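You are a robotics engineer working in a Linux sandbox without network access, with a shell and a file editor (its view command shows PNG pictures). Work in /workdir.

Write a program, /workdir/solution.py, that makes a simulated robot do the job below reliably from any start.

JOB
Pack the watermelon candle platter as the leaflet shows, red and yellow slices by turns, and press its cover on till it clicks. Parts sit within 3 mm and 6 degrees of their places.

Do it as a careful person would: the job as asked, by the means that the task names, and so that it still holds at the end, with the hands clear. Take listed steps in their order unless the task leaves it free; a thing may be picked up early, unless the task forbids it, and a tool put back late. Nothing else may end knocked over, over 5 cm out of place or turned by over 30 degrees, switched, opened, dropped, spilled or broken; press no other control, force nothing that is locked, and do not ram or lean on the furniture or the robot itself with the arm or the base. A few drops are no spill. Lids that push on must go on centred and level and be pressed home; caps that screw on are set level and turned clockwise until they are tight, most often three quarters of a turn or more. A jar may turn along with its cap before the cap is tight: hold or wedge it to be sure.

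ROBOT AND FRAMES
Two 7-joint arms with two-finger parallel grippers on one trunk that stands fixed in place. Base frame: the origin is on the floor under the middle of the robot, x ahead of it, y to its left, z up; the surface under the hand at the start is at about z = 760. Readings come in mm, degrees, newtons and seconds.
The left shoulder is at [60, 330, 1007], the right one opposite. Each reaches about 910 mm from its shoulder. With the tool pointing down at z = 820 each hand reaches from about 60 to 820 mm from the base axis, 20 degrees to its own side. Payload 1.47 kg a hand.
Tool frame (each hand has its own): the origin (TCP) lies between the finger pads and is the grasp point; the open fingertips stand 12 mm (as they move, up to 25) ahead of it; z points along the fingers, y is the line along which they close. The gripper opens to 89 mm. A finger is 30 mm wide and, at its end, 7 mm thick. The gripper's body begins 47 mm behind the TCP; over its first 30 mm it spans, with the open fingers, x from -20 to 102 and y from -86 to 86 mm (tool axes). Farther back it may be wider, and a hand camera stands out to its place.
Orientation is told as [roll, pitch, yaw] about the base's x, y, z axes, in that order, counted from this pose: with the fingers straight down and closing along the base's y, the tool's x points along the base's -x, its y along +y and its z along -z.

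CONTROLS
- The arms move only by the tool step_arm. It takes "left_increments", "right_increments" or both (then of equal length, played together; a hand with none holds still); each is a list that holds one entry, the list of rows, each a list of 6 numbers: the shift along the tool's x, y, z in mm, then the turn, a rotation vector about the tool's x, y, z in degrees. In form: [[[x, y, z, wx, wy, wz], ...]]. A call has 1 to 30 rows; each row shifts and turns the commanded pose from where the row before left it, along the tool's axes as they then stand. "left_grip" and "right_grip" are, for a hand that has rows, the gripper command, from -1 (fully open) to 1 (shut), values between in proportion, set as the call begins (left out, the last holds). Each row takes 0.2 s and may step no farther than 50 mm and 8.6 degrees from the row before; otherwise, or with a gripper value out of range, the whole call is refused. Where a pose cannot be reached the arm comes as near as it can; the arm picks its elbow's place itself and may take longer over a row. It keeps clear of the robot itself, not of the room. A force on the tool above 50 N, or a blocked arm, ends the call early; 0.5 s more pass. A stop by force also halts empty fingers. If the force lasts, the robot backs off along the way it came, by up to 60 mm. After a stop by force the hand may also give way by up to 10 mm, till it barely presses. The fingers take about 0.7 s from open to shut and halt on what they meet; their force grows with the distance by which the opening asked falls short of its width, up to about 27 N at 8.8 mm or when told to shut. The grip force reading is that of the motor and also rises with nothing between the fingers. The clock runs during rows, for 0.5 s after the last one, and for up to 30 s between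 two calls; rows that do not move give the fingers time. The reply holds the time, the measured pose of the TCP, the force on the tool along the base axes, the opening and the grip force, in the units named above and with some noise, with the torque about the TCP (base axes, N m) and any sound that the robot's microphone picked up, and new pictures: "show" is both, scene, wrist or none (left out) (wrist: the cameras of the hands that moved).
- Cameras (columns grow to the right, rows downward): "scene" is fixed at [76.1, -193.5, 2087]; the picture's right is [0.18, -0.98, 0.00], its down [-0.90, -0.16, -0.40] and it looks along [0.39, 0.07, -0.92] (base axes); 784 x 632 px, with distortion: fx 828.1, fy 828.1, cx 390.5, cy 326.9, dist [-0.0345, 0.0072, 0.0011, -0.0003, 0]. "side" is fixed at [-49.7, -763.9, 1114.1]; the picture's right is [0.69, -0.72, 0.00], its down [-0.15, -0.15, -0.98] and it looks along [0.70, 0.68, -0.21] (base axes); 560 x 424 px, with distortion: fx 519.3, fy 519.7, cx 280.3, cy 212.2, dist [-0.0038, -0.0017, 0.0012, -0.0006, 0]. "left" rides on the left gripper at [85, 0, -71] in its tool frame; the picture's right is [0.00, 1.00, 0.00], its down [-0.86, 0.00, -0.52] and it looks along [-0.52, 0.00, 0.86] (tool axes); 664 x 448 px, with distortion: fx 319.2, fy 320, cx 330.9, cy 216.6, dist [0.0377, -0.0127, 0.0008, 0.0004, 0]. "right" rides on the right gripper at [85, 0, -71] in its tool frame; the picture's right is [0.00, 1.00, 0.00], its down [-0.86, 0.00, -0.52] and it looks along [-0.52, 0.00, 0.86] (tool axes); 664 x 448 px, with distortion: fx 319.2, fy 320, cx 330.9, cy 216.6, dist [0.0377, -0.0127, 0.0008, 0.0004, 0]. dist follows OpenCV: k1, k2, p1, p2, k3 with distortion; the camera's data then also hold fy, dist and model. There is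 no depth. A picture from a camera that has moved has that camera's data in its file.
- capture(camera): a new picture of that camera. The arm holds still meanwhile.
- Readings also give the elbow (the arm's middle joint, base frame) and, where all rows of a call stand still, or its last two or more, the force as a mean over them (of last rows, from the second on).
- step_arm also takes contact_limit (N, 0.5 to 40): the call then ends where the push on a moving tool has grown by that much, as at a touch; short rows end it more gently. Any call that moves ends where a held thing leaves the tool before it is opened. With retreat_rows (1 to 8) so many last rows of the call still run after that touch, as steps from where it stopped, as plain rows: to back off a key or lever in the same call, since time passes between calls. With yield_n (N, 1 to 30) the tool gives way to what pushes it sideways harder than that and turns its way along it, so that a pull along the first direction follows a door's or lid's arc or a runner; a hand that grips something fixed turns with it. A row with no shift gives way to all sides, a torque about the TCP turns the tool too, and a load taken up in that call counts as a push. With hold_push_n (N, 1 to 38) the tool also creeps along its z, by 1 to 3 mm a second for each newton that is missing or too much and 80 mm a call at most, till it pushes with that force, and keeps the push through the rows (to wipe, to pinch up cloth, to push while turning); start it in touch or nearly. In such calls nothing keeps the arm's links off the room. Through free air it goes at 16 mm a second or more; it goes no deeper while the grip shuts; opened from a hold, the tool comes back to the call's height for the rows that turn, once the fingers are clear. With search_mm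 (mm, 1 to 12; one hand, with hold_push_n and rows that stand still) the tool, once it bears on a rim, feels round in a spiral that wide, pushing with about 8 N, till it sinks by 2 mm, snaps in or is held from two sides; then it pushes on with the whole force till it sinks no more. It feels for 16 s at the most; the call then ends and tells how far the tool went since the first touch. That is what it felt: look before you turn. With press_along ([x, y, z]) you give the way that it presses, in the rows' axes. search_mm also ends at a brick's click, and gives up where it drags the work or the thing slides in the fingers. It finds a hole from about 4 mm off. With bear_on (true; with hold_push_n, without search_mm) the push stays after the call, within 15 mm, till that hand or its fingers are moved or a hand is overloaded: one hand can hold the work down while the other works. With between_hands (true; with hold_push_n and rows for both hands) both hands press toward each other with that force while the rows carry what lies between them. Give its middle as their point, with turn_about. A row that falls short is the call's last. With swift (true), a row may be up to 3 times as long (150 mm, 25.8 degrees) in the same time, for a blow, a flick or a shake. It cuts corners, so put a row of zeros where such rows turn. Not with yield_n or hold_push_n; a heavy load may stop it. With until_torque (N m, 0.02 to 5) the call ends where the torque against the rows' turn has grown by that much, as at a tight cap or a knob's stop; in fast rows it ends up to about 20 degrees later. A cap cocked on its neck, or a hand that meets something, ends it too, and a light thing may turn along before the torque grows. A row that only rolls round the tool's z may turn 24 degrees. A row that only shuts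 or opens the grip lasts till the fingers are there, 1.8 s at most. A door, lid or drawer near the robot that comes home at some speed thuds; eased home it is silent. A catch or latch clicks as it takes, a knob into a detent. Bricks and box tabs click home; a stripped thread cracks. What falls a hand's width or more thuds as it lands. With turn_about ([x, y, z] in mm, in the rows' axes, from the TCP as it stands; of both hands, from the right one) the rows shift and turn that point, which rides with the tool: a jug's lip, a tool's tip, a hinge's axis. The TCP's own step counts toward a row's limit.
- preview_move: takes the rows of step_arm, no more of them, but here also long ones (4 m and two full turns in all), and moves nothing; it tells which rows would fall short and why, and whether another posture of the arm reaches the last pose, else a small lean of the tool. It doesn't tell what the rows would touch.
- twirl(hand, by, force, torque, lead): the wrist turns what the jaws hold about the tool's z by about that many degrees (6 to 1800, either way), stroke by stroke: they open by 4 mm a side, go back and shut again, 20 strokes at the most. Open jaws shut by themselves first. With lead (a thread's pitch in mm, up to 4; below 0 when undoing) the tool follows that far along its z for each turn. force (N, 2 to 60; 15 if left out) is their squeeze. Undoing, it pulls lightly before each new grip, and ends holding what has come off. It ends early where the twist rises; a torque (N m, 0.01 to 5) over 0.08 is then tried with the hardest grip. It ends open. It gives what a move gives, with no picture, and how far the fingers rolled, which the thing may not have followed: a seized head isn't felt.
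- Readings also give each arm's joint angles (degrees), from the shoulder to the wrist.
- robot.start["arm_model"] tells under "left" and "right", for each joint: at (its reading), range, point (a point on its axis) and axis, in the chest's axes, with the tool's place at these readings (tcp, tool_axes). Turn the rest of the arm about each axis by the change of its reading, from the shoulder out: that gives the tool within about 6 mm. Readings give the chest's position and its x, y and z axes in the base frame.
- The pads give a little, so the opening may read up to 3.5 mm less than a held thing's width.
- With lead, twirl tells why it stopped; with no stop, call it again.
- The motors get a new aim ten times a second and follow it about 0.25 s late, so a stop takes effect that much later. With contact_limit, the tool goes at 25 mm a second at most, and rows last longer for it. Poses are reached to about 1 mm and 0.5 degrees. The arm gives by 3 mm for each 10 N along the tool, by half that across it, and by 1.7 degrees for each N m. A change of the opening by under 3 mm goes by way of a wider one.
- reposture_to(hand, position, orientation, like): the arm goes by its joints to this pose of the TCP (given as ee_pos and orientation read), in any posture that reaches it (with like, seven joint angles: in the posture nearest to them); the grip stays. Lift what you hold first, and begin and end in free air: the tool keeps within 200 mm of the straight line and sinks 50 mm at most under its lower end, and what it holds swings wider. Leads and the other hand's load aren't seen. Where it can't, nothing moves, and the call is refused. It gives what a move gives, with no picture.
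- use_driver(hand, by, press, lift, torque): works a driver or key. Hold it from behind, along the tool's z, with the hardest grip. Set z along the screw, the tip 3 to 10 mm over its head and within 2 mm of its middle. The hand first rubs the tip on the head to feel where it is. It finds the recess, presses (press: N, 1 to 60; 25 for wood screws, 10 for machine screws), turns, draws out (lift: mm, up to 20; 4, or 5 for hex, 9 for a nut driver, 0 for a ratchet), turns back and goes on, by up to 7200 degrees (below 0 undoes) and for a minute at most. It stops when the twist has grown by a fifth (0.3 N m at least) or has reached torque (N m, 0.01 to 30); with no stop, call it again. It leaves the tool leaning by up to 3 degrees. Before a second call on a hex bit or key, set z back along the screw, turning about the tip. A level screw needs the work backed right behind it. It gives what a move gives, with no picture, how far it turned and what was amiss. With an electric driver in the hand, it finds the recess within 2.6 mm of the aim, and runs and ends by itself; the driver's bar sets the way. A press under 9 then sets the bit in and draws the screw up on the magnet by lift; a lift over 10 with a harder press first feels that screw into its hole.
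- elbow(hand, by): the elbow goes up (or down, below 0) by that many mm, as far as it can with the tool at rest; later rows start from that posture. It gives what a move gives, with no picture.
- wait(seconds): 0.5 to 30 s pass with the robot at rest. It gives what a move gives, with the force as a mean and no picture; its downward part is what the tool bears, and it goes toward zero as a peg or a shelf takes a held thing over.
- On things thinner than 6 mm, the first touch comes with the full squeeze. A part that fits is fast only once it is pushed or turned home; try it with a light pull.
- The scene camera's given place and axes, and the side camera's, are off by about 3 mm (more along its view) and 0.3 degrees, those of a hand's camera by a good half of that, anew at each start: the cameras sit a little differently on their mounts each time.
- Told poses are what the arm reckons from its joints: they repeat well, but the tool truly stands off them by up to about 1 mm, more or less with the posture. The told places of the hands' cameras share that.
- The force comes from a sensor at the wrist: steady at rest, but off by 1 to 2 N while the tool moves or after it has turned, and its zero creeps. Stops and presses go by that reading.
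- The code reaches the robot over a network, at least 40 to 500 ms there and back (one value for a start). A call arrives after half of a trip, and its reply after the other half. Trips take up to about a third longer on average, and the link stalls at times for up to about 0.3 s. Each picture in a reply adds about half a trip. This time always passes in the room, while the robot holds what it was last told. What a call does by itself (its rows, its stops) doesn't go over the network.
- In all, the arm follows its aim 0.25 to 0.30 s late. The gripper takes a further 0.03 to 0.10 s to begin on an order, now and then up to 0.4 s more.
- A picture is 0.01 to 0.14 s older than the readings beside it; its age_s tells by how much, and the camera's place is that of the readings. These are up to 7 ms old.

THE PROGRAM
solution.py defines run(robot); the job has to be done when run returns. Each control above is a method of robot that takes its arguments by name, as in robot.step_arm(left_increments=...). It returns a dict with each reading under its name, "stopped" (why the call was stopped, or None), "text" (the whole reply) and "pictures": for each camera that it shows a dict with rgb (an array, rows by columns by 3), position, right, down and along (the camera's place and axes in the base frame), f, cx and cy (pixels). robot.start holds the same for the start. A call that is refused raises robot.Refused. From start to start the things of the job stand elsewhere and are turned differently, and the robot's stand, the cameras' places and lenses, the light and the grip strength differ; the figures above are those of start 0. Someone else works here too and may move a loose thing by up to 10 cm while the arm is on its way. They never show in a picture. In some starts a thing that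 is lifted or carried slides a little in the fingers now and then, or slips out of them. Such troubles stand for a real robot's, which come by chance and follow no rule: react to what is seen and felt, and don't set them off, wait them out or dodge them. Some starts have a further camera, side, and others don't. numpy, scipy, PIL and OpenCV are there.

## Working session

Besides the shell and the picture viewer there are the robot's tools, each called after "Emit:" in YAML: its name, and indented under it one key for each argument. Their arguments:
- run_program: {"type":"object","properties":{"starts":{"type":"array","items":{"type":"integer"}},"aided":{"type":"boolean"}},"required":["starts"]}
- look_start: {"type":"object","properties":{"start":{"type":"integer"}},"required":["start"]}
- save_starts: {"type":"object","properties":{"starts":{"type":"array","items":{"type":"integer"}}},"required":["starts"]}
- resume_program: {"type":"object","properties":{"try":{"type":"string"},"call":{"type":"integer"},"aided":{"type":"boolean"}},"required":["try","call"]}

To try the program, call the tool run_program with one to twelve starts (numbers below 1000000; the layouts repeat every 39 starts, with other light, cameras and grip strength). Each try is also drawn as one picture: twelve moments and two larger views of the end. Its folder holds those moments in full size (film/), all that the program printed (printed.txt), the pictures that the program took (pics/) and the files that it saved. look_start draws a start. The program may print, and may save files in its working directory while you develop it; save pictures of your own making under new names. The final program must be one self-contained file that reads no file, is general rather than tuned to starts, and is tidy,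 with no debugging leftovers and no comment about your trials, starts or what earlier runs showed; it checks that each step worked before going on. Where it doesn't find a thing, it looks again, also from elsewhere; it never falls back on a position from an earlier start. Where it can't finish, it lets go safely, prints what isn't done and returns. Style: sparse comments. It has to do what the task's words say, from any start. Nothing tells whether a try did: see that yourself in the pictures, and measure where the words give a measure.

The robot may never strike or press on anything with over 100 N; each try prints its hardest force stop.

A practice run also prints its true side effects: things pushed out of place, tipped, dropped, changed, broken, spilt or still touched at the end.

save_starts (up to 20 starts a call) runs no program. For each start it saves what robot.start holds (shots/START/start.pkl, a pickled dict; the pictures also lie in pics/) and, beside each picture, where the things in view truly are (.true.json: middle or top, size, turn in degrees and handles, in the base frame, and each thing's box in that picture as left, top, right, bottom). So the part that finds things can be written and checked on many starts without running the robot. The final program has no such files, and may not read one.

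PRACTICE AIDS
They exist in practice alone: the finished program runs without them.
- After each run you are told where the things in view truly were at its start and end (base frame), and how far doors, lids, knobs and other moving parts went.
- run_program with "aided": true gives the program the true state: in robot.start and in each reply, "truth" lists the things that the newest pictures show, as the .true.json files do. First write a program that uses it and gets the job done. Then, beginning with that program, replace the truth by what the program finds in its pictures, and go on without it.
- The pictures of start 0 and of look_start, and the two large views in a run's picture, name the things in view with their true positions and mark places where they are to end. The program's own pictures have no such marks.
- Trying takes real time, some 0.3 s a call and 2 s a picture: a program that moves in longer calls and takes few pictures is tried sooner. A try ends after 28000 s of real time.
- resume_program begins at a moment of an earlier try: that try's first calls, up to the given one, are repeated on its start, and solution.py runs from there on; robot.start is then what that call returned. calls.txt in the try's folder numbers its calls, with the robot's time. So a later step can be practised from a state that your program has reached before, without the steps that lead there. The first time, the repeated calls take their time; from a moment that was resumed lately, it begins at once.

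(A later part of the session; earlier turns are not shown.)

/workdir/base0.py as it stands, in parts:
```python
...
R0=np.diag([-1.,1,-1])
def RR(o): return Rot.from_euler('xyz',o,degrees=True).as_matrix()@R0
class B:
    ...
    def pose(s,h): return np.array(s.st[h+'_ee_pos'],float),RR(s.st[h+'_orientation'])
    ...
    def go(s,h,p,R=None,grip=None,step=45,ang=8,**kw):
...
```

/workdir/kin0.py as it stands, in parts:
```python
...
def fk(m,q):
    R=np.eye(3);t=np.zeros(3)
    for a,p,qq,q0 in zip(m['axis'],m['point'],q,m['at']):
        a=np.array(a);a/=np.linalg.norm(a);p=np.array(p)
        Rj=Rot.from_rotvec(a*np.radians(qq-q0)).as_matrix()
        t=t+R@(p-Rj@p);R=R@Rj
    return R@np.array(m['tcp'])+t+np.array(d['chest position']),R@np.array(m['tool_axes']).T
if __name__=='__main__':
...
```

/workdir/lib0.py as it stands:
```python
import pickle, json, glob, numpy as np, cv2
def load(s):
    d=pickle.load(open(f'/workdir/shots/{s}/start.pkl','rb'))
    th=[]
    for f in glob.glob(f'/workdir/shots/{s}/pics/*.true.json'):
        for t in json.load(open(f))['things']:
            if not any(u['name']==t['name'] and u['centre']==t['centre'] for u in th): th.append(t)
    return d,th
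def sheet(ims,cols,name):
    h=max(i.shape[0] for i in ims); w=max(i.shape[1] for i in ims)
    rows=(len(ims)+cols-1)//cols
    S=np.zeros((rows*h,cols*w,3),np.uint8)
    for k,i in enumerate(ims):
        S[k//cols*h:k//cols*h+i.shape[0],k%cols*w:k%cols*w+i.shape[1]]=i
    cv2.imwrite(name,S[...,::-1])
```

View /workdir/v/a.png

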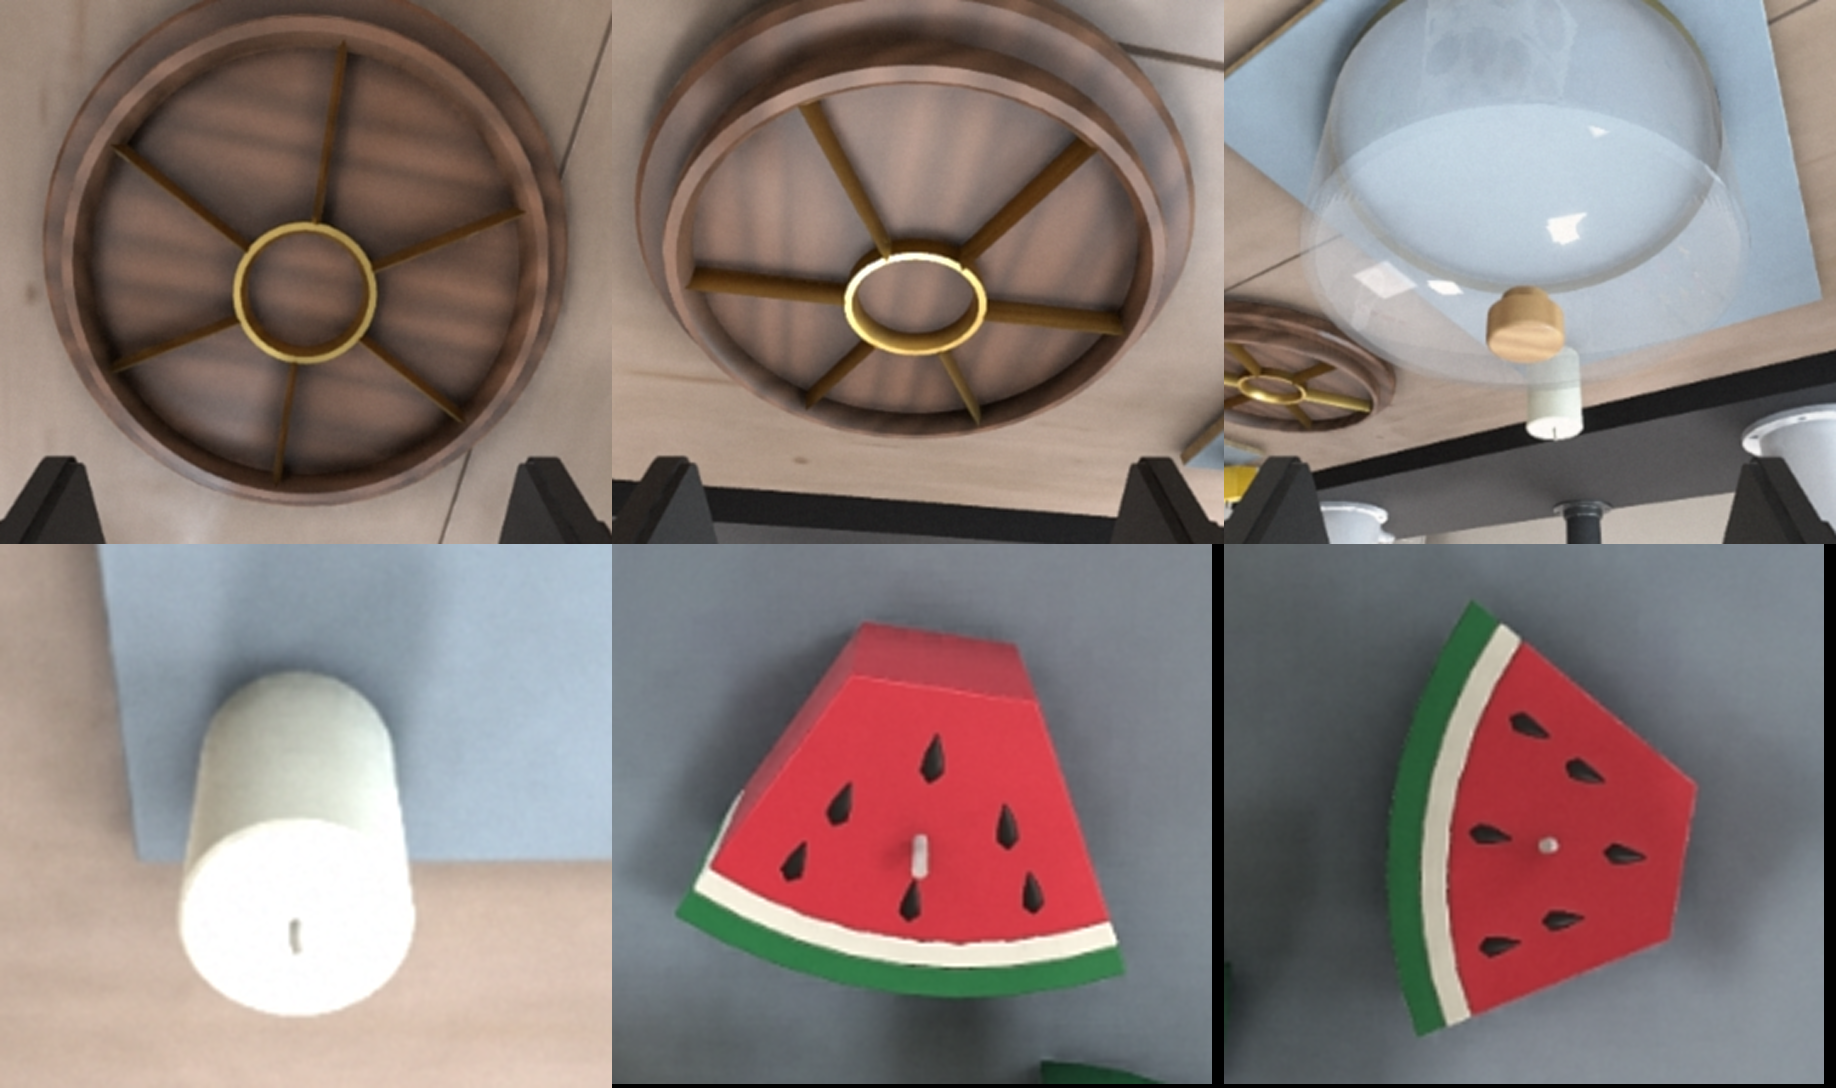

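```bash
cd /workdir; cat > vis0.py <<'E'
from lib0 import *
from scipy.spatial.transform import Rotation as Rot
from scipy.optimize import least_squares
np.set_printoptions(precision=2,suppress=True,linewidth=170)
class Cam:
    def __init__(s,p):
        s.rgb=p['rgb'];s.im=p['rgb'].astype(np.float32)
        u,_,v=np.linalg.svd(np.array([p['right'],p['down'],p['along']]).T);s.R0=u@v;s.p0=np.array(p['position'],float)
        s.f=np.array([p['f'],p['fy']]);s.c=np.array([p['cx'],p['cy']]);s.d=np.array(p['dist']);s.set(np.zeros(6))
    def set(s,e):
        s.p=s.p0+s.R0@e[:3];s.R=s.R0@Rot.from_rotvec(np.radians(e[3:])).as_matrix()
    def proj(s,X):
        Y=(np.asarray(X,float)-s.p)@s.R;x=Y[...,0]/Y[...,2];y=Y[...,1]/Y[...,2];r=x*x+y*y;k1,k2,p1,p2,_=s.d
        g=1+k1*r+k2*r*r
        return np.stack([x*g+2*p1*x*y+p2*(r+2*x*x),y*g+p1*(r+2*y*y)+2*p2*x*y],-1)*s.f+s.c
    def samp(s,uv):
        uv=uv.astype(np.float32);return cv2.remap(s.im,uv[...,0],uv[...,1],cv2.INTER_CUBIC)
    def rect(s,c,z,half,res,yaw=0):
        g=np.arange(-half,half+1e-6,res);a,b=np.meshgrid(g,-g);C,S=np.cos(np.radians(yaw)),np.sin(np.radians(yaw))
        return np.clip(s.samp(s.proj(np.stack([c[0]+C*a-S*b,c[1]+S*a+C*b,0*a+z],-1))),0,255).astype(np.uint8)
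def edges(cam,X,Xt,w):
    u=cam.proj(X);t=cam.proj(Xt)-u;t/=np.linalg.norm(t,axis=1)[:,None];n=np.stack([t[:,1],-t[:,0]],1)
    s=np.arange(-w-.75,w+.76,.25);P=cam.samp(u[:,None]+n[:,None]*s[None,:,None])
    G=np.linalg.norm(P[:,6:]-P[:,:-6],axis=2);s=s[3:-3]
    k=G.argmax(1);g=G.max(1);ok=(k>0)&(k<len(s)-1)&(g>8)&(u>4).all(1)&(u<[660,444]).all(1)
    k=np.clip(k,1,len(s)-2);i=np.arange(len(k));a,b,c=G[i,k-1],G[i,k],G[i,k+1]
    o=s[k]+.25*.5*(a-c)/np.minimum(a-2*b+c,-1e-6)
    return u+n*np.clip(o,-w,w)[:,None],n,ok
def fit(cams,model,x0,ws,prior=None,cal=True,e0=np.zeros(6)):
    x=np.r_[x0,e0]
    for w in ws:
        for c in cams:c.set(x[-6:])
        M=[edges(c,*model(x[:-6],c)[:2],w) for c in cams]
        M=[(m[0],m[1],m[2]&model(x[:-6],c)[2]) for m,c in zip(M,cams)]
        def res(x):
            o=[(x[-6:]-e0)/(np.array([2,2,2,.2,.2,.2]) if cal else 1e-4)*.5]
            if prior is not None:o.append((x[:-6]-x0)/prior*.5)
            for c,(q,n,ok) in zip(cams,M):
                c.set(x[-6:]);o.append(((c.proj(model(x[:-6],c)[0])-q)*n).sum(1)[ok])
            return np.concatenate(o)
        r=least_squares(res,x,loss='cauchy',f_scale=max(.4,w/5));x=r.x
        print(w,x,np.median(abs(r.fun)).round(3),len(r.fun))
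    return x
def circ(c,r,z,n=90):
    a=np.arange(n)*2*np.pi/n
    f=lambda a:np.stack([c[0]+r*np.cos(a),c[1]+r*np.sin(a),0*a+z],1)
    return f(a),f(a+.01)
E
cat > m1.py <<'E'
from vis0 import *
L=pickle.load(open('runs/004_start21/caps.pkl','rb'))
cams=[Cam(r['pictures'][c]) for t,c,r in L if t=='sl']
def model(x,c):
    cx,cy,z,yaw,Ro,Rw,Rr,ri,g,al=x;al=np.radians(al)
    P=[];T=[];V=[]
    C,S=np.cos(np.radians(yaw)),np.sin(np.radians(yaw));R=np.array([[C,-S,0],[S,C,0],[0,0,1]]);o=np.array([cx,cy,z])-R@[(Ro+ri)/2,0,0]
    cl=R.T@(c.p0-o)
    for r in (Ro,Rw,Rr):
        a=np.radians(np.linspace(-25,25,20));f=lambda a:np.stack([r*np.cos(a),r*np.sin(a),0*a],1)
        p,t=f(a),f(a+.01)
        if r==Ro:
            v=((cl-p)*p).sum(1)>0;p[v,2]-=32;t[v,2]-=32
        P.append(p);T.append(t)
    for sg in(1,-1):
        d=np.array([np.cos(al),sg*np.sin(al),0]);n=np.array([-np.sin(al),sg*np.cos(al),0])
        p=np.linspace(29,58,15)[:,None]*d-g*n
        if (cl-p[0])@n>0:p[:,2]-=32
        P.append(p);T.append(p+d)
    p=np.stack([np.full(10,ri),np.linspace(-9,9,10),np.zeros(10)],1)
    if cl[0]<ri:p[:,2]-=32
    P.append(p);T.append(p+[0,1,0])
    P=np.vstack(P)@R.T+o;return P,np.vstack(T)@R.T+o,np.ones(len(P),bool)
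x0=np.array([450,231,801,72,68,64,61,24,2,30.])
sheet([c.rect((450,231),801,40,.2,72) for c in cams[:8]],4,'v/a.png')
x=fit(cams,model,x0,[4,3,3,2,2,2])
im=np.median([c.rect(x[:2],x[2],40,.1,x[3]) for c in cams],0).astype(np.uint8)
n,l,st,ce=cv2.connectedComponentsWithStats(((im[...,0]<130)&(im[...,1]<60)).astype(np.uint8))
print([((c-400)*[.1,-.1]).round(1) for c,s in zip(ce,st) if 500<s[4]<5000])
cams=[Cam(r['pictures'][c]) for t,c,r in L if t=='plat']
def model(x,c):
    a=circ(x[:2],x[3],x[2]);b=circ(x[:2],x[4],x[2]);P=np.vstack([a[0],b[0]]);return P,np.vstack([a[1],b[1]]),np.ones(len(P),bool)
sheet([np.median([c.rect((442,-8),z,90,.4,-179) for c in cams],0).astype(np.uint8) for z in (770,772,774,776,778,780,782,784)],4,'v/b.png')
E
python3 m1.py
```

```text
4 [450.43 230.04 800.71  73.58  69.2   64.1   63.95  24.62   2.27  30.    -2.02  -0.69  -0.29  -0.3    0.65  -1.58] 0.214 681
3 [450.44 230.01 800.79  73.59  69.35  64.16  64.16  24.53   2.22  30.06  -2.42  -0.91  -1.03  -0.44   0.78  -1.59] 0.221 891
3 [450.44 230.01 800.79  73.56  69.42  64.22  64.22  24.52   2.22  30.08  -2.41  -0.88  -1.25  -0.44   0.77  -1.56] 0.221 893
2 [450.44 230.   800.8   73.4   69.47  64.28  64.28  24.55   2.21  30.05  -2.4   -0.86  -1.34  -0.44   0.75  -1.4 ] 0.218 890
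2 [450.44 230.   800.8   73.5   69.36  64.17  64.17  24.46   2.15  30.02  -2.43  -0.88  -1.26  -0.44   0.78  -1.5 ] 0.219 889
2 [450.44 230.   800.8   73.5   69.36  64.17  64.17  24.46   2.15  30.02  -2.43  -0.88  -1.26  -0.44   0.78  -1.5 ] 0.222 888
[array([ 4. , 16.5]), array([-5.2, 11.2]), array([-13. ,  -0.1]), array([7.5, 0. ]), array([ -5.2, -11.3]), array([  3.8, -16.5])]
```

View /workdir/v/b.png

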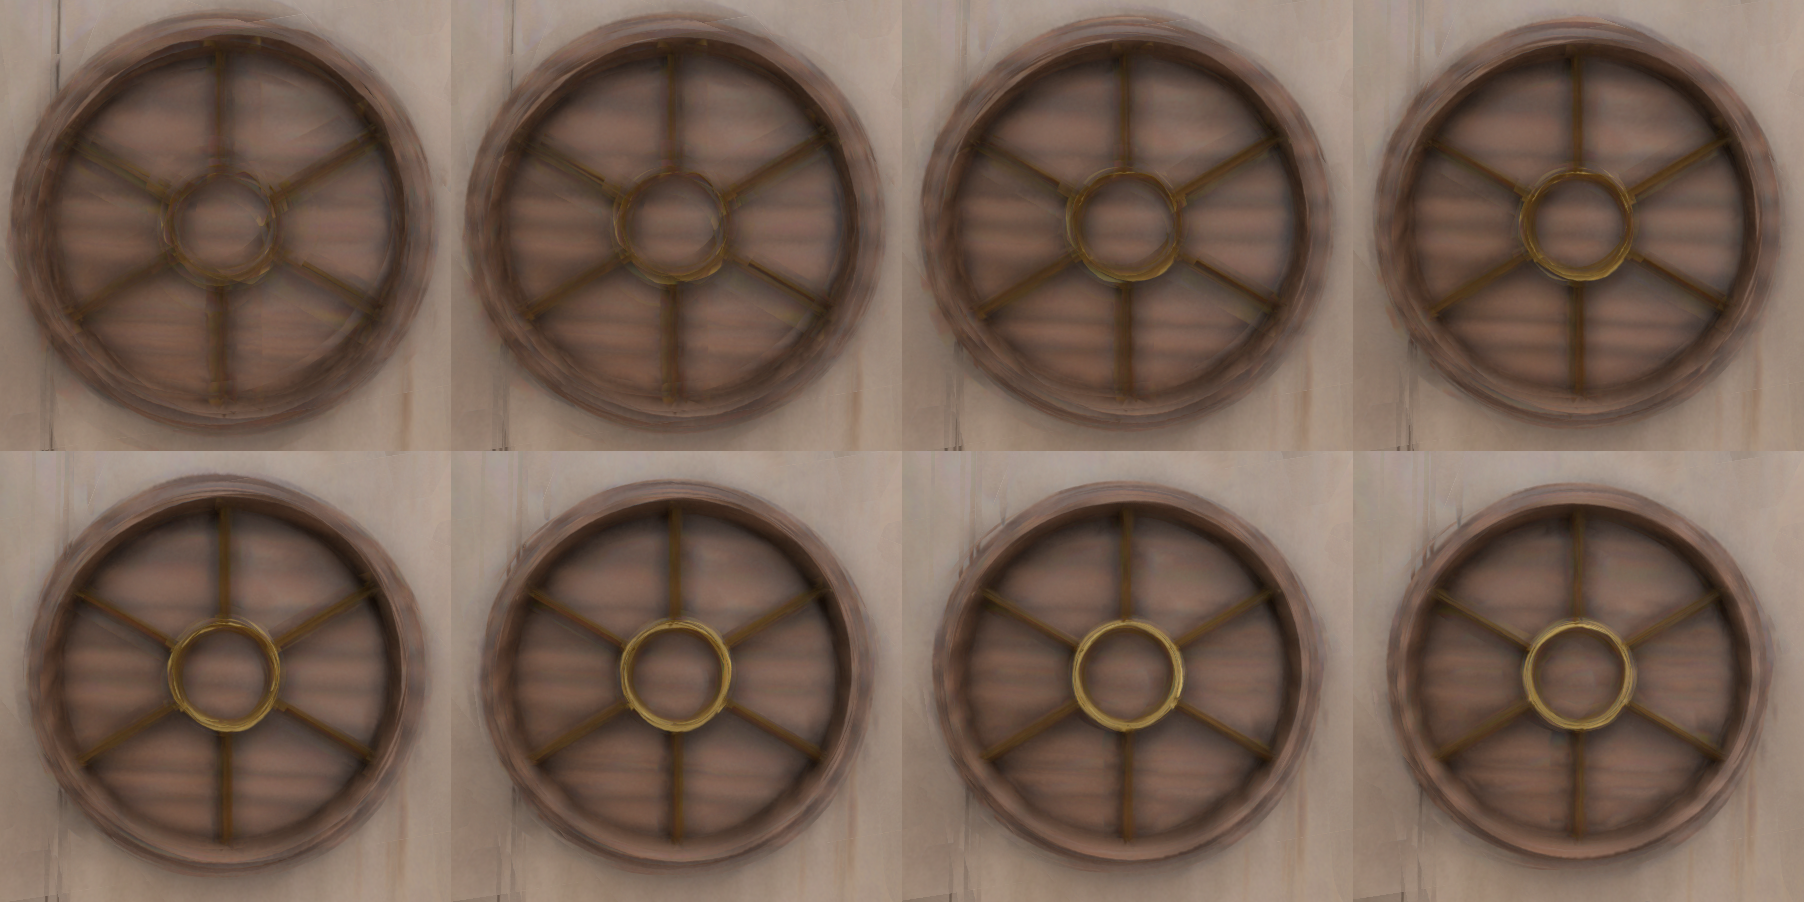

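```bash
cd /workdir; python3 - <<'E'
s=open('vis0.py').read()
s=s.replace("o.append(((c.proj(model(x[:-6],c)[0])-q)*n).sum(1)[ok])","e=((c.proj(model(x[:-6],c)[0])-q)*n).sum(1)[ok];k=max(.4,w/5);o.append(.5*np.sign(e)*k*np.sqrt(np.log1p((e/k)**2)))").replace(",loss='cauchy',f_scale=max(.4,w/5)","").replace("        print(w,x,","    print(w,x,")
open('vis0.py','w').write(s)
s=open('m1.py').read()
s=s.replace("68,64,61,24,2,30.]","69,64,60.7,24.5,2,30.]").replace("[4,3,3,2,2,2])","[3,2,2,1.5,1.5],e0=np.array([0,-.8,-1,0,0,0]))")
s=s[:s.index("sheet([np.median")]+'''
x=fit(cams,model,np.array([442,-8,781.5,19.6,22.2]),[2.5,2,2,1.5,1.5])
e=x[-6:]
for c in cams:c.set(e)
# radial profile: edge strength over (r,z)
rs=np.arange(15,90,.15);zs=np.arange(788,757,-.15);A=np.zeros((len(zs),len(rs)))
for c in cams:
    g=cv2.GaussianBlur(np.sqrt(c.im),(0,0),.5);gx=cv2.Sobel(g,-1,1,0);gy=cv2.Sobel(g,-1,0,1);G=np.minimum(np.sqrt((gx**2+gy**2).sum(2)),8)
    r,z=np.meshgrid(rs,zs)
    for a in np.radians([a for a in np.arange(0,360,2) if abs((a+29)%60-30)<18]):
        uv=c.proj(np.stack([x[0]+r*np.cos(a),x[1]+r*np.sin(a),z],-1)).astype(np.float32);A+=cv2.remap(G,uv[...,0],uv[...,1],1)
A=A-cv2.GaussianBlur(A,(0,0),10)*.8;A=np.clip((A-A.min())/(A.max()-A.min())*300,0,255).astype(np.uint8)
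A=cv2.applyColorMap(cv2.resize(A,None,fx=3.6,fy=3.6),cv2.COLORMAP_TURBO)
for r in range(15,90,5):u=int((r-15)/.15*3.6+1.8);cv2.line(A,(u,0),(u,2000),(255,255,255));cv2.putText(A,str(r),(u+2,15),0,.5,(255,255,255))
for z in range(760,788,5):u=int((788-z)/.15*3.6+1.8);cv2.line(A,(0,u),(2000,u),(255,255,255));cv2.putText(A,str(z),(2,u-2),0,.5,(255,255,255))
cv2.imwrite('v/b.png',A)
np.save('e21r.npy',x)
'''
open('m1.py','w').write(s)
E
python3 m1.py
```

```text
1.5 [450.43 229.99 800.87  71.85  69.19  64.    60.11  24.56   2.33  30.11  -1.27  -0.26  -0.41  -0.14   0.1   -0.03] 0.107 883
[array([ 3.9, 16.4]), array([-5.2, 11.1]), array([-12.9,  -0. ]), array([7.4, 0. ]), array([ -5.1, -11.2]), array([  3.8, -16.4])]
1.5 [442.07  -7.37 782.99  19.59  21.75   0.16   0.09   0.12  -0.06  -0.03   0.06] 0.154 1049
```

View /workdir/v/b.png

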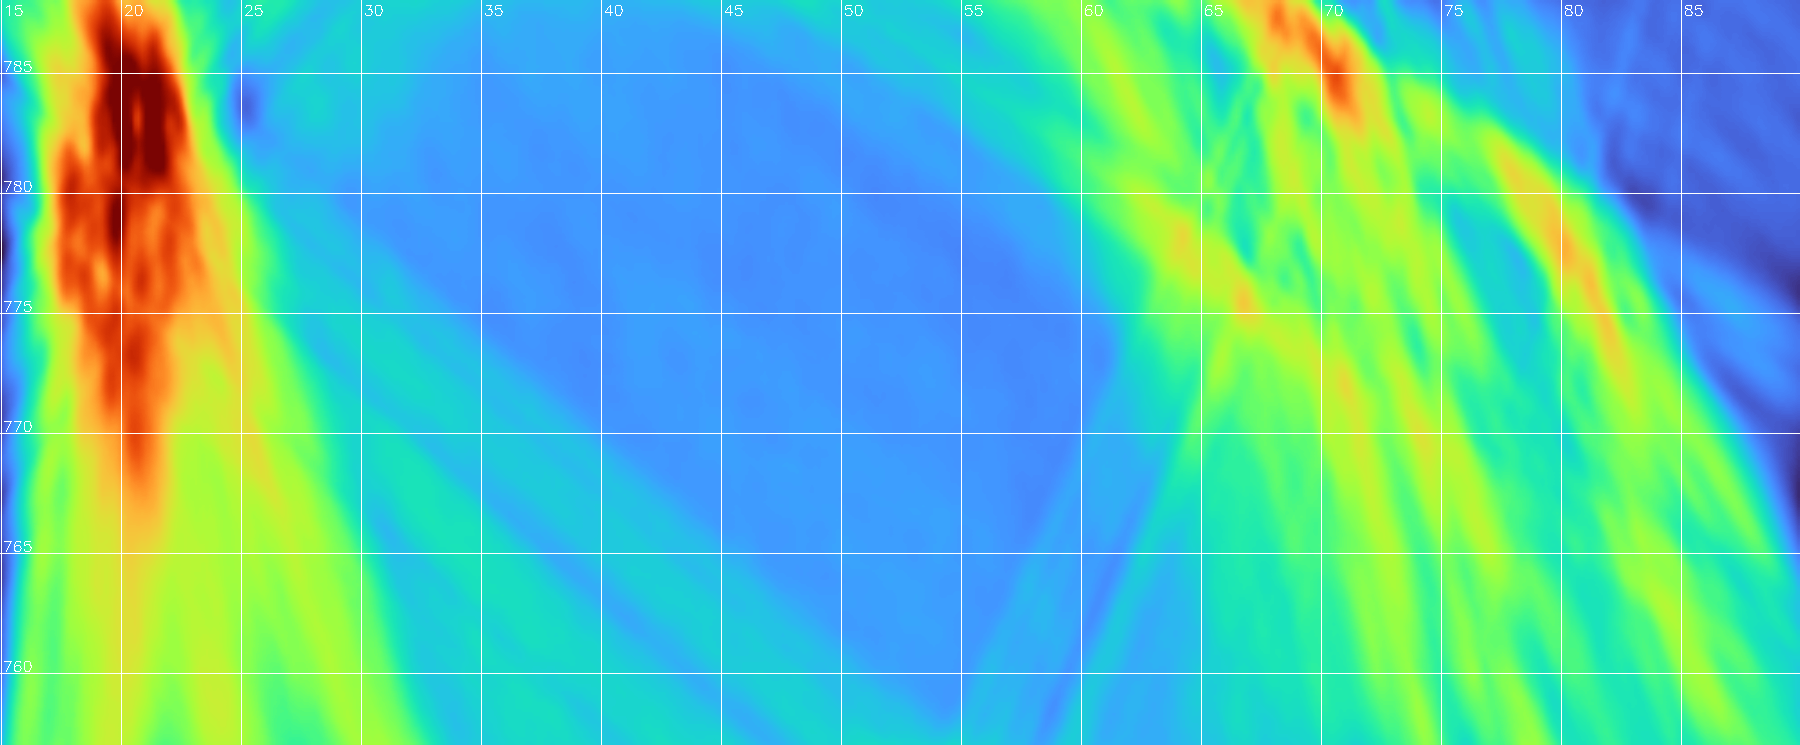

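```bash
cd /workdir; cat > m2.py <<'E'
from vis0 import *
L=pickle.load(open('runs/004_start21/caps.pkl','rb'))
cams=[Cam(r['pictures'][c]) for t,c,r in L if t=='plat']
def facing(c,x,P): 
    d=c.p0-P;n=P[:,:2]-x[:2];return (d[:,:2]*n).sum(1)/np.linalg.norm(n,axis=1)/d[:,2]
def model(x,c):
    P=[];T=[];V=[]
    for i,m in enumerate((0,0,0,0,-1,2,1,1)):
        p,t=circ(x[:2],x[3+2*i],x[4+2*i]);f=facing(c,x,p)
        P.append(p);T.append(t);V.append(f*m>.15 if abs(m)==1 else (f>-.25 if m==2 else f>-99))
    hw,zt,zs,zf=x[19:23]
    for k in range(6):
        a=np.radians(x[2]+30+60*k);d=np.array([np.cos(a),np.sin(a),0]);n=np.array([-d[1],d[0],0]);o=np.r_[x[:2],0]
        prof=np.array([[hw,zf],[hw,zs],[0,zt],[-hw,zs],[-hw,zf]]);u=(c.p0-o)@n
        ang=(prof[:,0]-u)/(c.p0[2]-prof[:,1])
        for j in (ang.argmin(),ang.argmax()):
            p=o+np.linspace(32,58,10)[:,None]*d+prof[j,0]*n+[0,0,prof[j,1]];P.append(p);T.append(p+d);V.append(np.ones(10,bool))
    return np.vstack(P),np.vstack(T),np.concatenate(V)
x0=np.array([442,-7.4,1,19.5,782,21.8,783,71,784,75,782,71,772,85,770,85,760,76,772,1,782,780,772])
x=fit(cams,model,x0,[2.5,2,2,1.5,1.5,1.5],prior=np.full(len(x0),3.))
print(x[3:19].reshape(-1,2))
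o=[]
for c in (cams[1],cams[7]):
    im=cv2.resize((255*(c.im[:320,160:500]/255)**.6).astype(np.uint8),None,fx=2.8,fy=2.8,interpolation=cv2.INTER_CUBIC);P,T,V=model(x[:-6],c)
    for u in c.proj(P[V]):cv2.circle(im,tuple((((u-[160,0]+.5)*2.8-.5)*8).astype(int)),8,(0,255,255),-1,cv2.LINE_AA,3)
    o.append(im)
sheet(o,2,'v/b.png')
cams=[Cam(r['pictures'][c]) for t,c,r in L if t=='cov']
def model(x,c):
    p,t=circ(x[:2],x[2],x[3],40);f=facing(c,x,p);p2,t2=circ(x[:2],x[2],x[4],40)
    p3,t3=circ(x[:2],x[5],x[6]);p4,t4=circ(x[:2],x[7],x[8])
    return np.vstack([p,p2,p3,p4]),np.vstack([t,t2,t3,t4]),np.r_[f<0,f>0,np.ones(90,bool),facing(c,x,p4)>.1]
fit(cams,model,np.array([513,-262,13,858,846,78,837,79.5,769]),[4,3,2,2,1.5],e0=x[-6:],cal=False)
E
python3 m2.py
```

```text
1.5 [442.23  -7.43   0.83  19.61 782.88  21.74 782.84  70.98 784.67  74.53 782.94  71.   772.17  84.24 767.42  85.   760.    75.53 771.21   0.   782.   784.25 770.96  -0.23
  -0.14   0.03  -0.07   0.1    0.18] 0.2 2936
[[ 19.61 782.88]
 [ 21.74 782.84]
 [ 70.98 784.67]
 [ 74.53 782.94]
 [ 71.   772.17]
 [ 84.24 767.42]
 [ 85.   760.  ]
 [ 75.53 771.21]]
1.5 [ 5.14e+02 -2.62e+02  1.27e+01  8.59e+02  8.44e+02  7.64e+01  8.38e+02 -2.25e+11 -8.67e+11 -2.29e-01 -1.39e-01  2.62e-02 -7.50e-02  9.78e-02  1.81e-01] 0.198 409
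```

View /workdir/v/b.png

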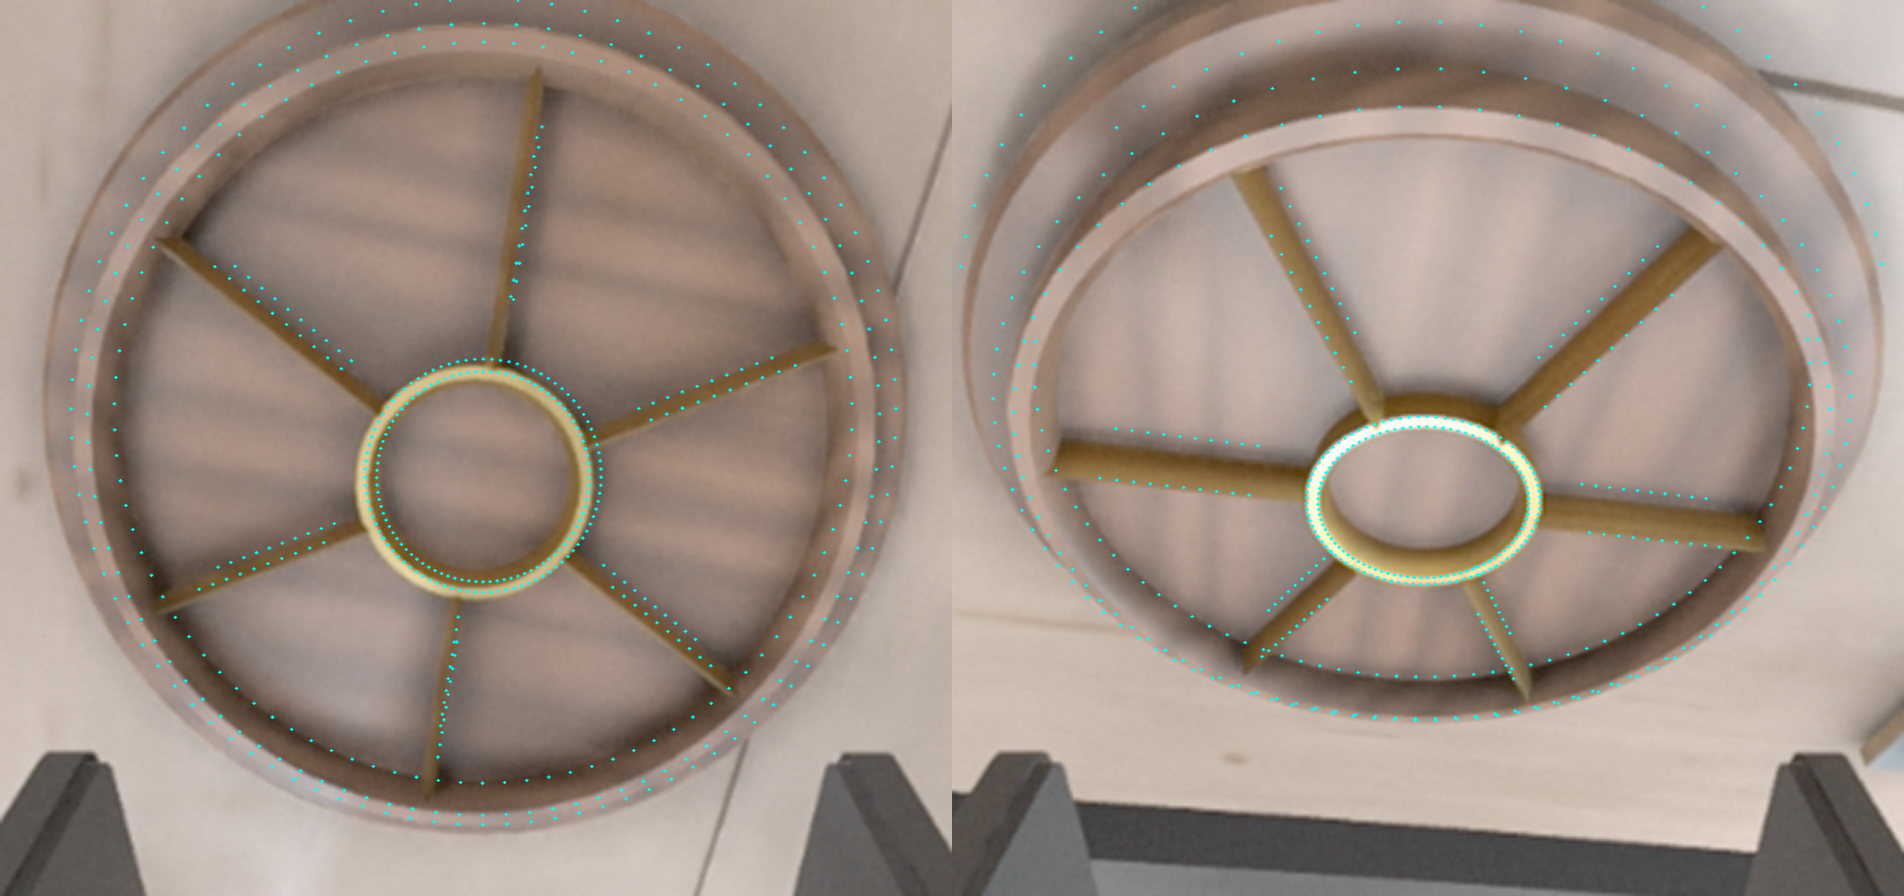

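```bash
cd /workdir; python3 - <<'E'
s=open('m2.py').read()
s=s.replace("x0=np.array([442","""import vis0
E0=vis0.edges
def ridge(cam,X,Xt,w):
    u=cam.proj(X);t=cam.proj(Xt)-u;t/=np.linalg.norm(t,axis=1)[:,None];n=np.stack([t[:,1],-t[:,0]],1)
    s=np.arange(-w-2,w+2.01,.25);P=cam.samp(u[:,None]+n[:,None]*s[None,:,None]);G=cv2.blur(P[...,1]-.5*P[...,2],(17,1))[:,8:-8];s=s[8:-8]
    return u+n*s[G.argmax(1)][:,None],n,np.ones(len(u),bool)
vis0.edges=ridge
xr=fit(cams,lambda x,c:(*circ(x[:2],x[3],x[2]),np.ones(90,bool)),np.array([442,-8,781.5,21]),[8,5,3,3])
vis0.edges=E0
x0=np.array([442""").replace("19.5,782,21.8,783,71,784,75,782,71,772,85,770,85,760,76,772,1,782,780,772","19.5,779.5,22.2,782,71,784,75.5,781.5,70.5,772,85,770,85,760,76,772,1,782,780,772").replace("prior=np.full(len(x0),3.))","prior=np.full(len(x0),1.),e0=xr[-6:])").replace("x=fit(cams,model,x0","x0[:2]=xr[:2];x=fit(cams,model,x0").replace("cal=False)","cal=False,prior=np.full(9,3.))")
open('m2.py','w').write(s)
E
python3 m2.py
```

```text
3 [442.03  -8.72 781.92  20.82   1.35  -0.52  -0.54  -0.11   0.01   0.07] 0.118 816
1.5 [442.07  -8.6    1.36  19.78 781.87  21.97 781.88  70.43 781.78  76.1  781.55  70.28 772.11  85.35 770.32  85.   760.    75.77 771.95   0.7  783.86 781.02 771.59   1.26
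   1.05  -0.41   0.46   0.03   0.14] 0.119 3815
[[ 19.78 781.87]
 [ 21.97 781.88]
 [ 70.43 781.78]
 [ 76.1  781.55]
 [ 70.28 772.11]
 [ 85.35 770.32]
 [ 85.   760.  ]
 [ 75.77 771.95]]
1.5 [ 513.09 -262.29   13.54  857.12  846.23   76.74  837.41   77.9   769.54    1.26    1.05   -0.41    0.46    0.03    0.14] 0.132 538
```

View /workdir/v/b.png

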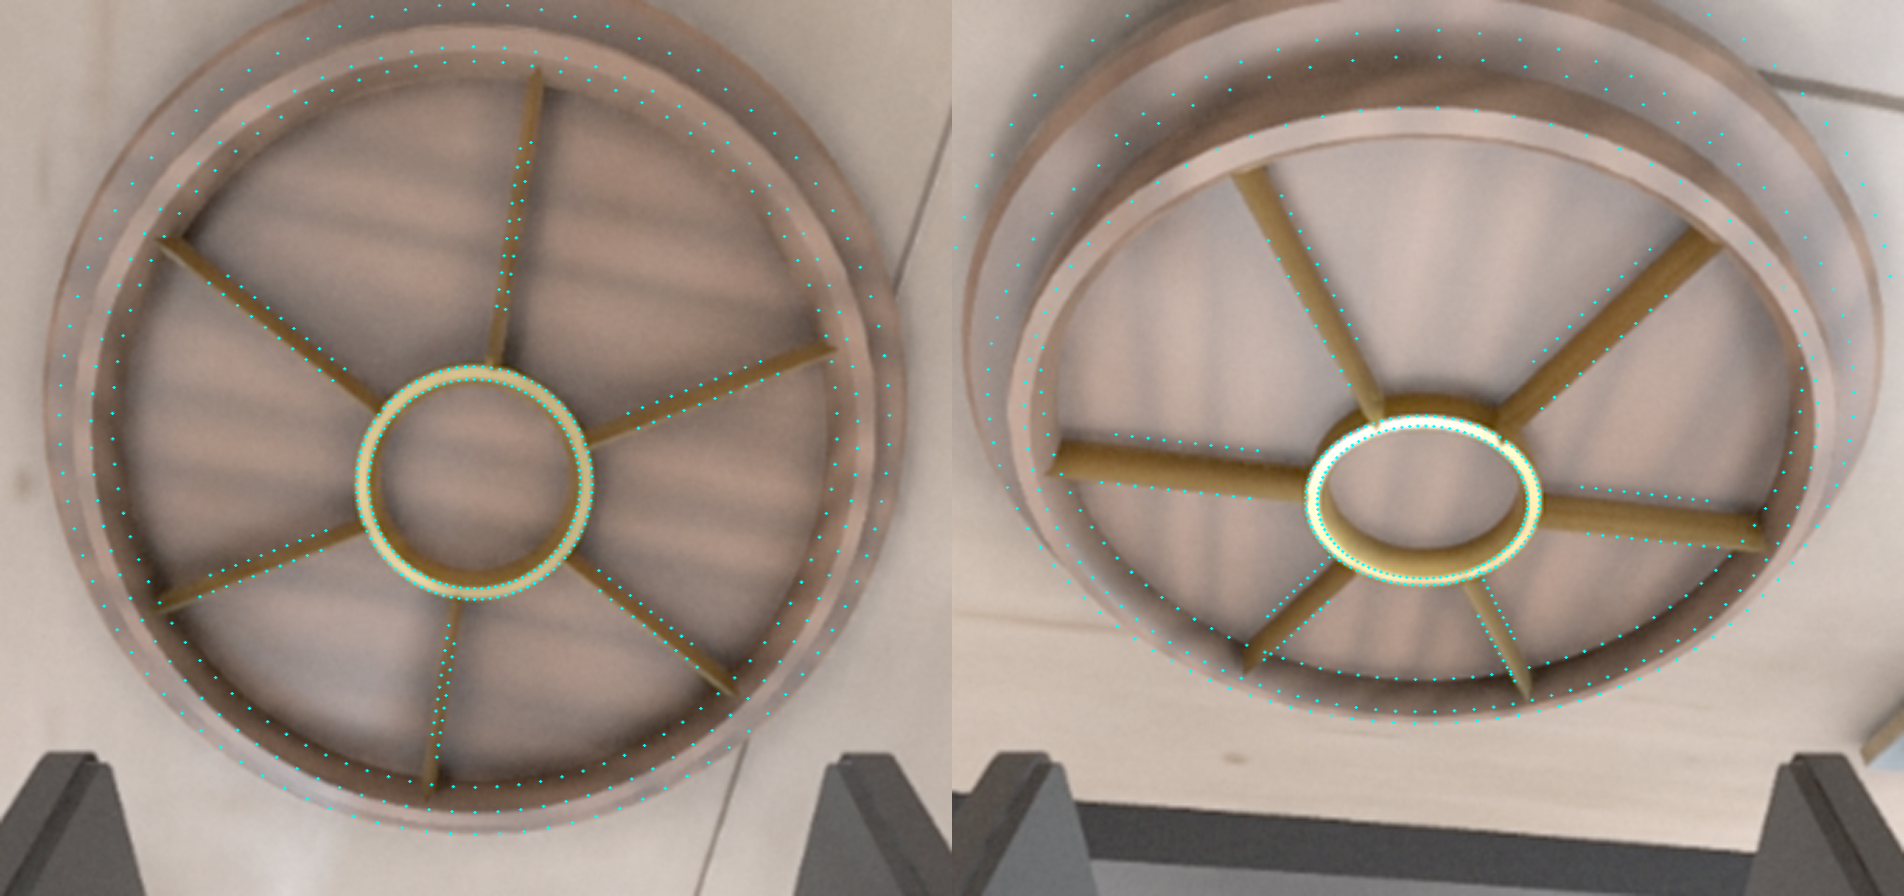

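```bash
cd /workdir; cat base0.py > solution.py; cat >> solution.py <<'E'
def run(robot):
    b=B(robot);h='left'
    b.go('right',[300,-450,1050],RR([0,0,-90]))
    b.go(h,[400,450,900],RR([0,0,90]))
    r=robot.preview_move(left_increments=[[[0,0,-50,0,0,0],[0,-300,0,0,0,90],[0,-300,0,0,0,0]]]);print('PREVIEW',r)
    r=robot.preview_move(left_increments=[[[0,0,-50,0,0,0],[0,-100,0,0,0,-200]]]);print('PREVIEW',r)
    for w,t in ((89,0),(70,0),(56,0),(44,0),(36,0),(26,0),(2,0),(44,10),(44,20),(44,30),(44,45),(44,-15)):
        R=RR([0,t,90])
        b.go(h,[400,450,793],R,grip=1-2*w/89);b.st=robot.wait(seconds=1);f0=b.st['left_force'][2]
        b.go(h,[400,450,765],R,step=1,contact_limit=3)
        b.st=robot.wait(seconds=.6)
        print('TOUCH',w,t,b.st['left_width'],b.st['left_ee_pos'],b.st['left_orientation'],round(b.st['left_force'][2]-f0,1))
        b.cmd[h]=b.pose(h);b.go(h,[400,450,810],R)
E
```

```text
(no output)
```

Emit:
run_program:
  starts: [21]
  aided: true

```text
start 21: the program ran to its end; ended at 105 s after 64 calls; force stops 0; side effects: none; picture: runs/005_start21/film.png
truly, at the start (base frame, mm): round gift platter middle [442.0, -8.0, 772.0], turned -179.0 degrees; round white candle middle [365.0, -196.0, 796.0], turned -128.0 degrees; red slice candle middle [324.0, 314.0, 785.0], turned 180.0 degrees; yellow slice candle middle [324.0, 215.0, 785.0], turned 130.0 degrees; red slice candle middle [569.0, 190.0, 785.0], turned 25.0 degrees; yellow slice candle middle [422.0, 321.0, 785.0], turned -130.0 degrees; red slice candle middle [450.0, 231.0, 785.0], turned 72.0 degrees; yellow slice candle middle [541.0, 292.0, 785.0], turned 92.0 degrees; clear platter cover middle [513.0, -262.0, 813.0], turned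 -89.0 degrees; slice candle board middle [454.0, 261.0, 764.0], turned -85.0 degrees; craft stick middle [620.0, 435.0, 761.0], turned -92.0 degrees; craft stick middle [633.0, 424.0, 761.0], turned -92.0 degrees; craft stick middle [662.0, 419.0, 761.0], turned -88.0 degrees; craft stick middle [647.0, 441.0, 761.0], turned -90.0 degrees; platter cover board middle [473.0, -262.0, 764.0], turned -89.0 degrees; craft stick middle [687.0, 447.0, 761.0], turned -81.0 degrees
truly, at the end (base frame, mm): round gift platter middle [442.0, -8.0, 772.0], turned -179.0 degrees; round white candle middle [365.0, -196.0, 796.0], turned -128.0 degrees; red slice candle middle [324.0, 314.0, 785.0], turned 180.0 degrees; yellow slice candle middle [324.0, 215.0, 785.0], turned 130.0 degrees; red slice candle middle [569.0, 190.0, 785.0], turned 25.0 degrees; yellow slice candle middle [422.0, 321.0, 785.0], turned -130.0 degrees; red slice candle middle [450.0, 231.0, 785.0], turned 72.0 degrees; yellow slice candle middle [541.0, 292.0, 785.0], turned 92.0 degrees; clear platter cover middle [513.0, -262.0, 813.0], turned -89.0 degrees; slice candle board middle [454.0, 261.0, 764.0], turned -85.0 degrees; craft stick middle [620.0, 435.0, 761.0], turned -92.0 degrees; craft stick middle [633.0, 424.0, 761.0], turned -92.0 degrees; craft stick middle [647.0, 441.0, 761.0], turned -90.0 degrees; craft stick middle [662.0, 419.0, 761.0], turned -88.0 degrees; craft stick middle [687.0, 447.0, 761.0], turned -81.0 degrees; kitchen scale middle [400.0, 780.0, 769.0], turned -90.0 degrees
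 angles: [69.3, -60.8, -107.3, 130.0, -23.7, 61.4, -106.4]
left_elbow: [14.1, 594.0, 1136.0]
right_ee_pos: [299.8, -449.6, 1049.9]
right_orientation: [0.1, -0.3, -90.1]
right_force: [-0.1, 0.4, -1.7]
right_moment: [0.02, 0.04, 0.05]
right_width: 88.9
right_finger_force: 0.0
right_joint angles: [15.7, -49.6, -27.2, 137.8, -20.7, 88.5, -92.1]
right_elbow: [-119.0, -405.0, 1231.9]
left joints allow a turn about the tool's z of: [90.0, -320.0]
chest position: [-0.0, -0.0, 1007.0]
chest axes: [[1.0, 0.0, 0.0], [0.0, 1.0, 0.0], [0.0, 0.0, 1.0]]
stopped in row 9 (left hand): the force on the tool changed by as much as was asked; the commanded pose now lies on the row's line, as far along as the tool got
TOUCH 44 45 43.3 [399.4, 450.7, 787.4] [-0.1, 45.1, 90.0] 0.3
left [400. 450. 810.] err [ 0.  -0.6  0. ] [-0.1, 45.0, 90.0] F [0.0, -0.2, -0.6] w 43.3 0.1 q [67.4, -59.5, -103.7, 130.4, -21.9, 63.4, -105.4] None 96.4
left [400. 450. 793.] err [ 0.2 -0.3  0.3] [0.0, -15.0, 90.0] F [-1.1, 1.0, 0.0] w 43.3 0.0 q [69.6, -10.6, -86.1, 151.4, -48.1, 34.5, -65.4] None 98.7
left [400. 450. 765.] err [ 0.3 -0.2 21.7] [0.0, -14.9, 90.0] F [0.0, -0.5, 0.5] w 43.3 0.1 q [76.4, -8.7, -93.2, 151.5, -46.9, 32.2, -66.0] stopped in row 8 (left hand): the force on the tool changed by as much as was asked; the commanded pose now lies on the row's line, as far along as the tool got 102.7
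time: 102.7
left_ee_pos: [400.3, 449.8, 786.7]
left_orientation: [0.0, -14.9, 90.0]
left_force: [0.0, -0.5, 0.5]
left_moment: [0.03, -0.01, 0.0]
left_width: 43.3
left_finger_force: 0.1
left_joint angles: [76.4, -8.7, -93.2, 151.5, -46.9, 32.2, -66.0]
left_elbow: [100.2, 388.2, 1296.0]
right_ee_pos: [299.8, -449.7, 1049.9]
right_orientation: [0.1, -0.3, -90.1]
right_force: [-0.1, 0.4, -1.8]
right_moment: [0.01, 0.05, 0.05]
right_width: 88.9
right_finger_force: 0.0
right_joint angles: [15.7, -49.6, -27.2, 137.8, -20.7, 88.5, -92.1]
right_elbow: [-119.0, -405.0, 1231.9]
left joints allow a turn about the tool's z of: [120.0, -320.0]
chest position: [-0.0, -0.0, 1007.0]
chest axes: [[1.0, 0.0, 0.0], [0.0, 1.0, 0.0], [0.0, 0.0, 1.0]]
stopped in row 8 (left hand): the force on the tool changed by as much as was asked; the commanded pose now lies on the row's line, as far along as the tool got
TOUCH 44 -15 43.3 [400.3, 449.9, 786.7] [-0.1, -14.9, 90.0] 0.8
left [400. 450. 810.] err [-0.2 -0.9  0.3] [0.1, -15.1, 89.9] F [-0.6, 0.1, 0.1] w 43.3 0.1 q [59.3, -15.1, -74.8, 150.9, -49.2, 40.0, -65.1] None 104.9
```

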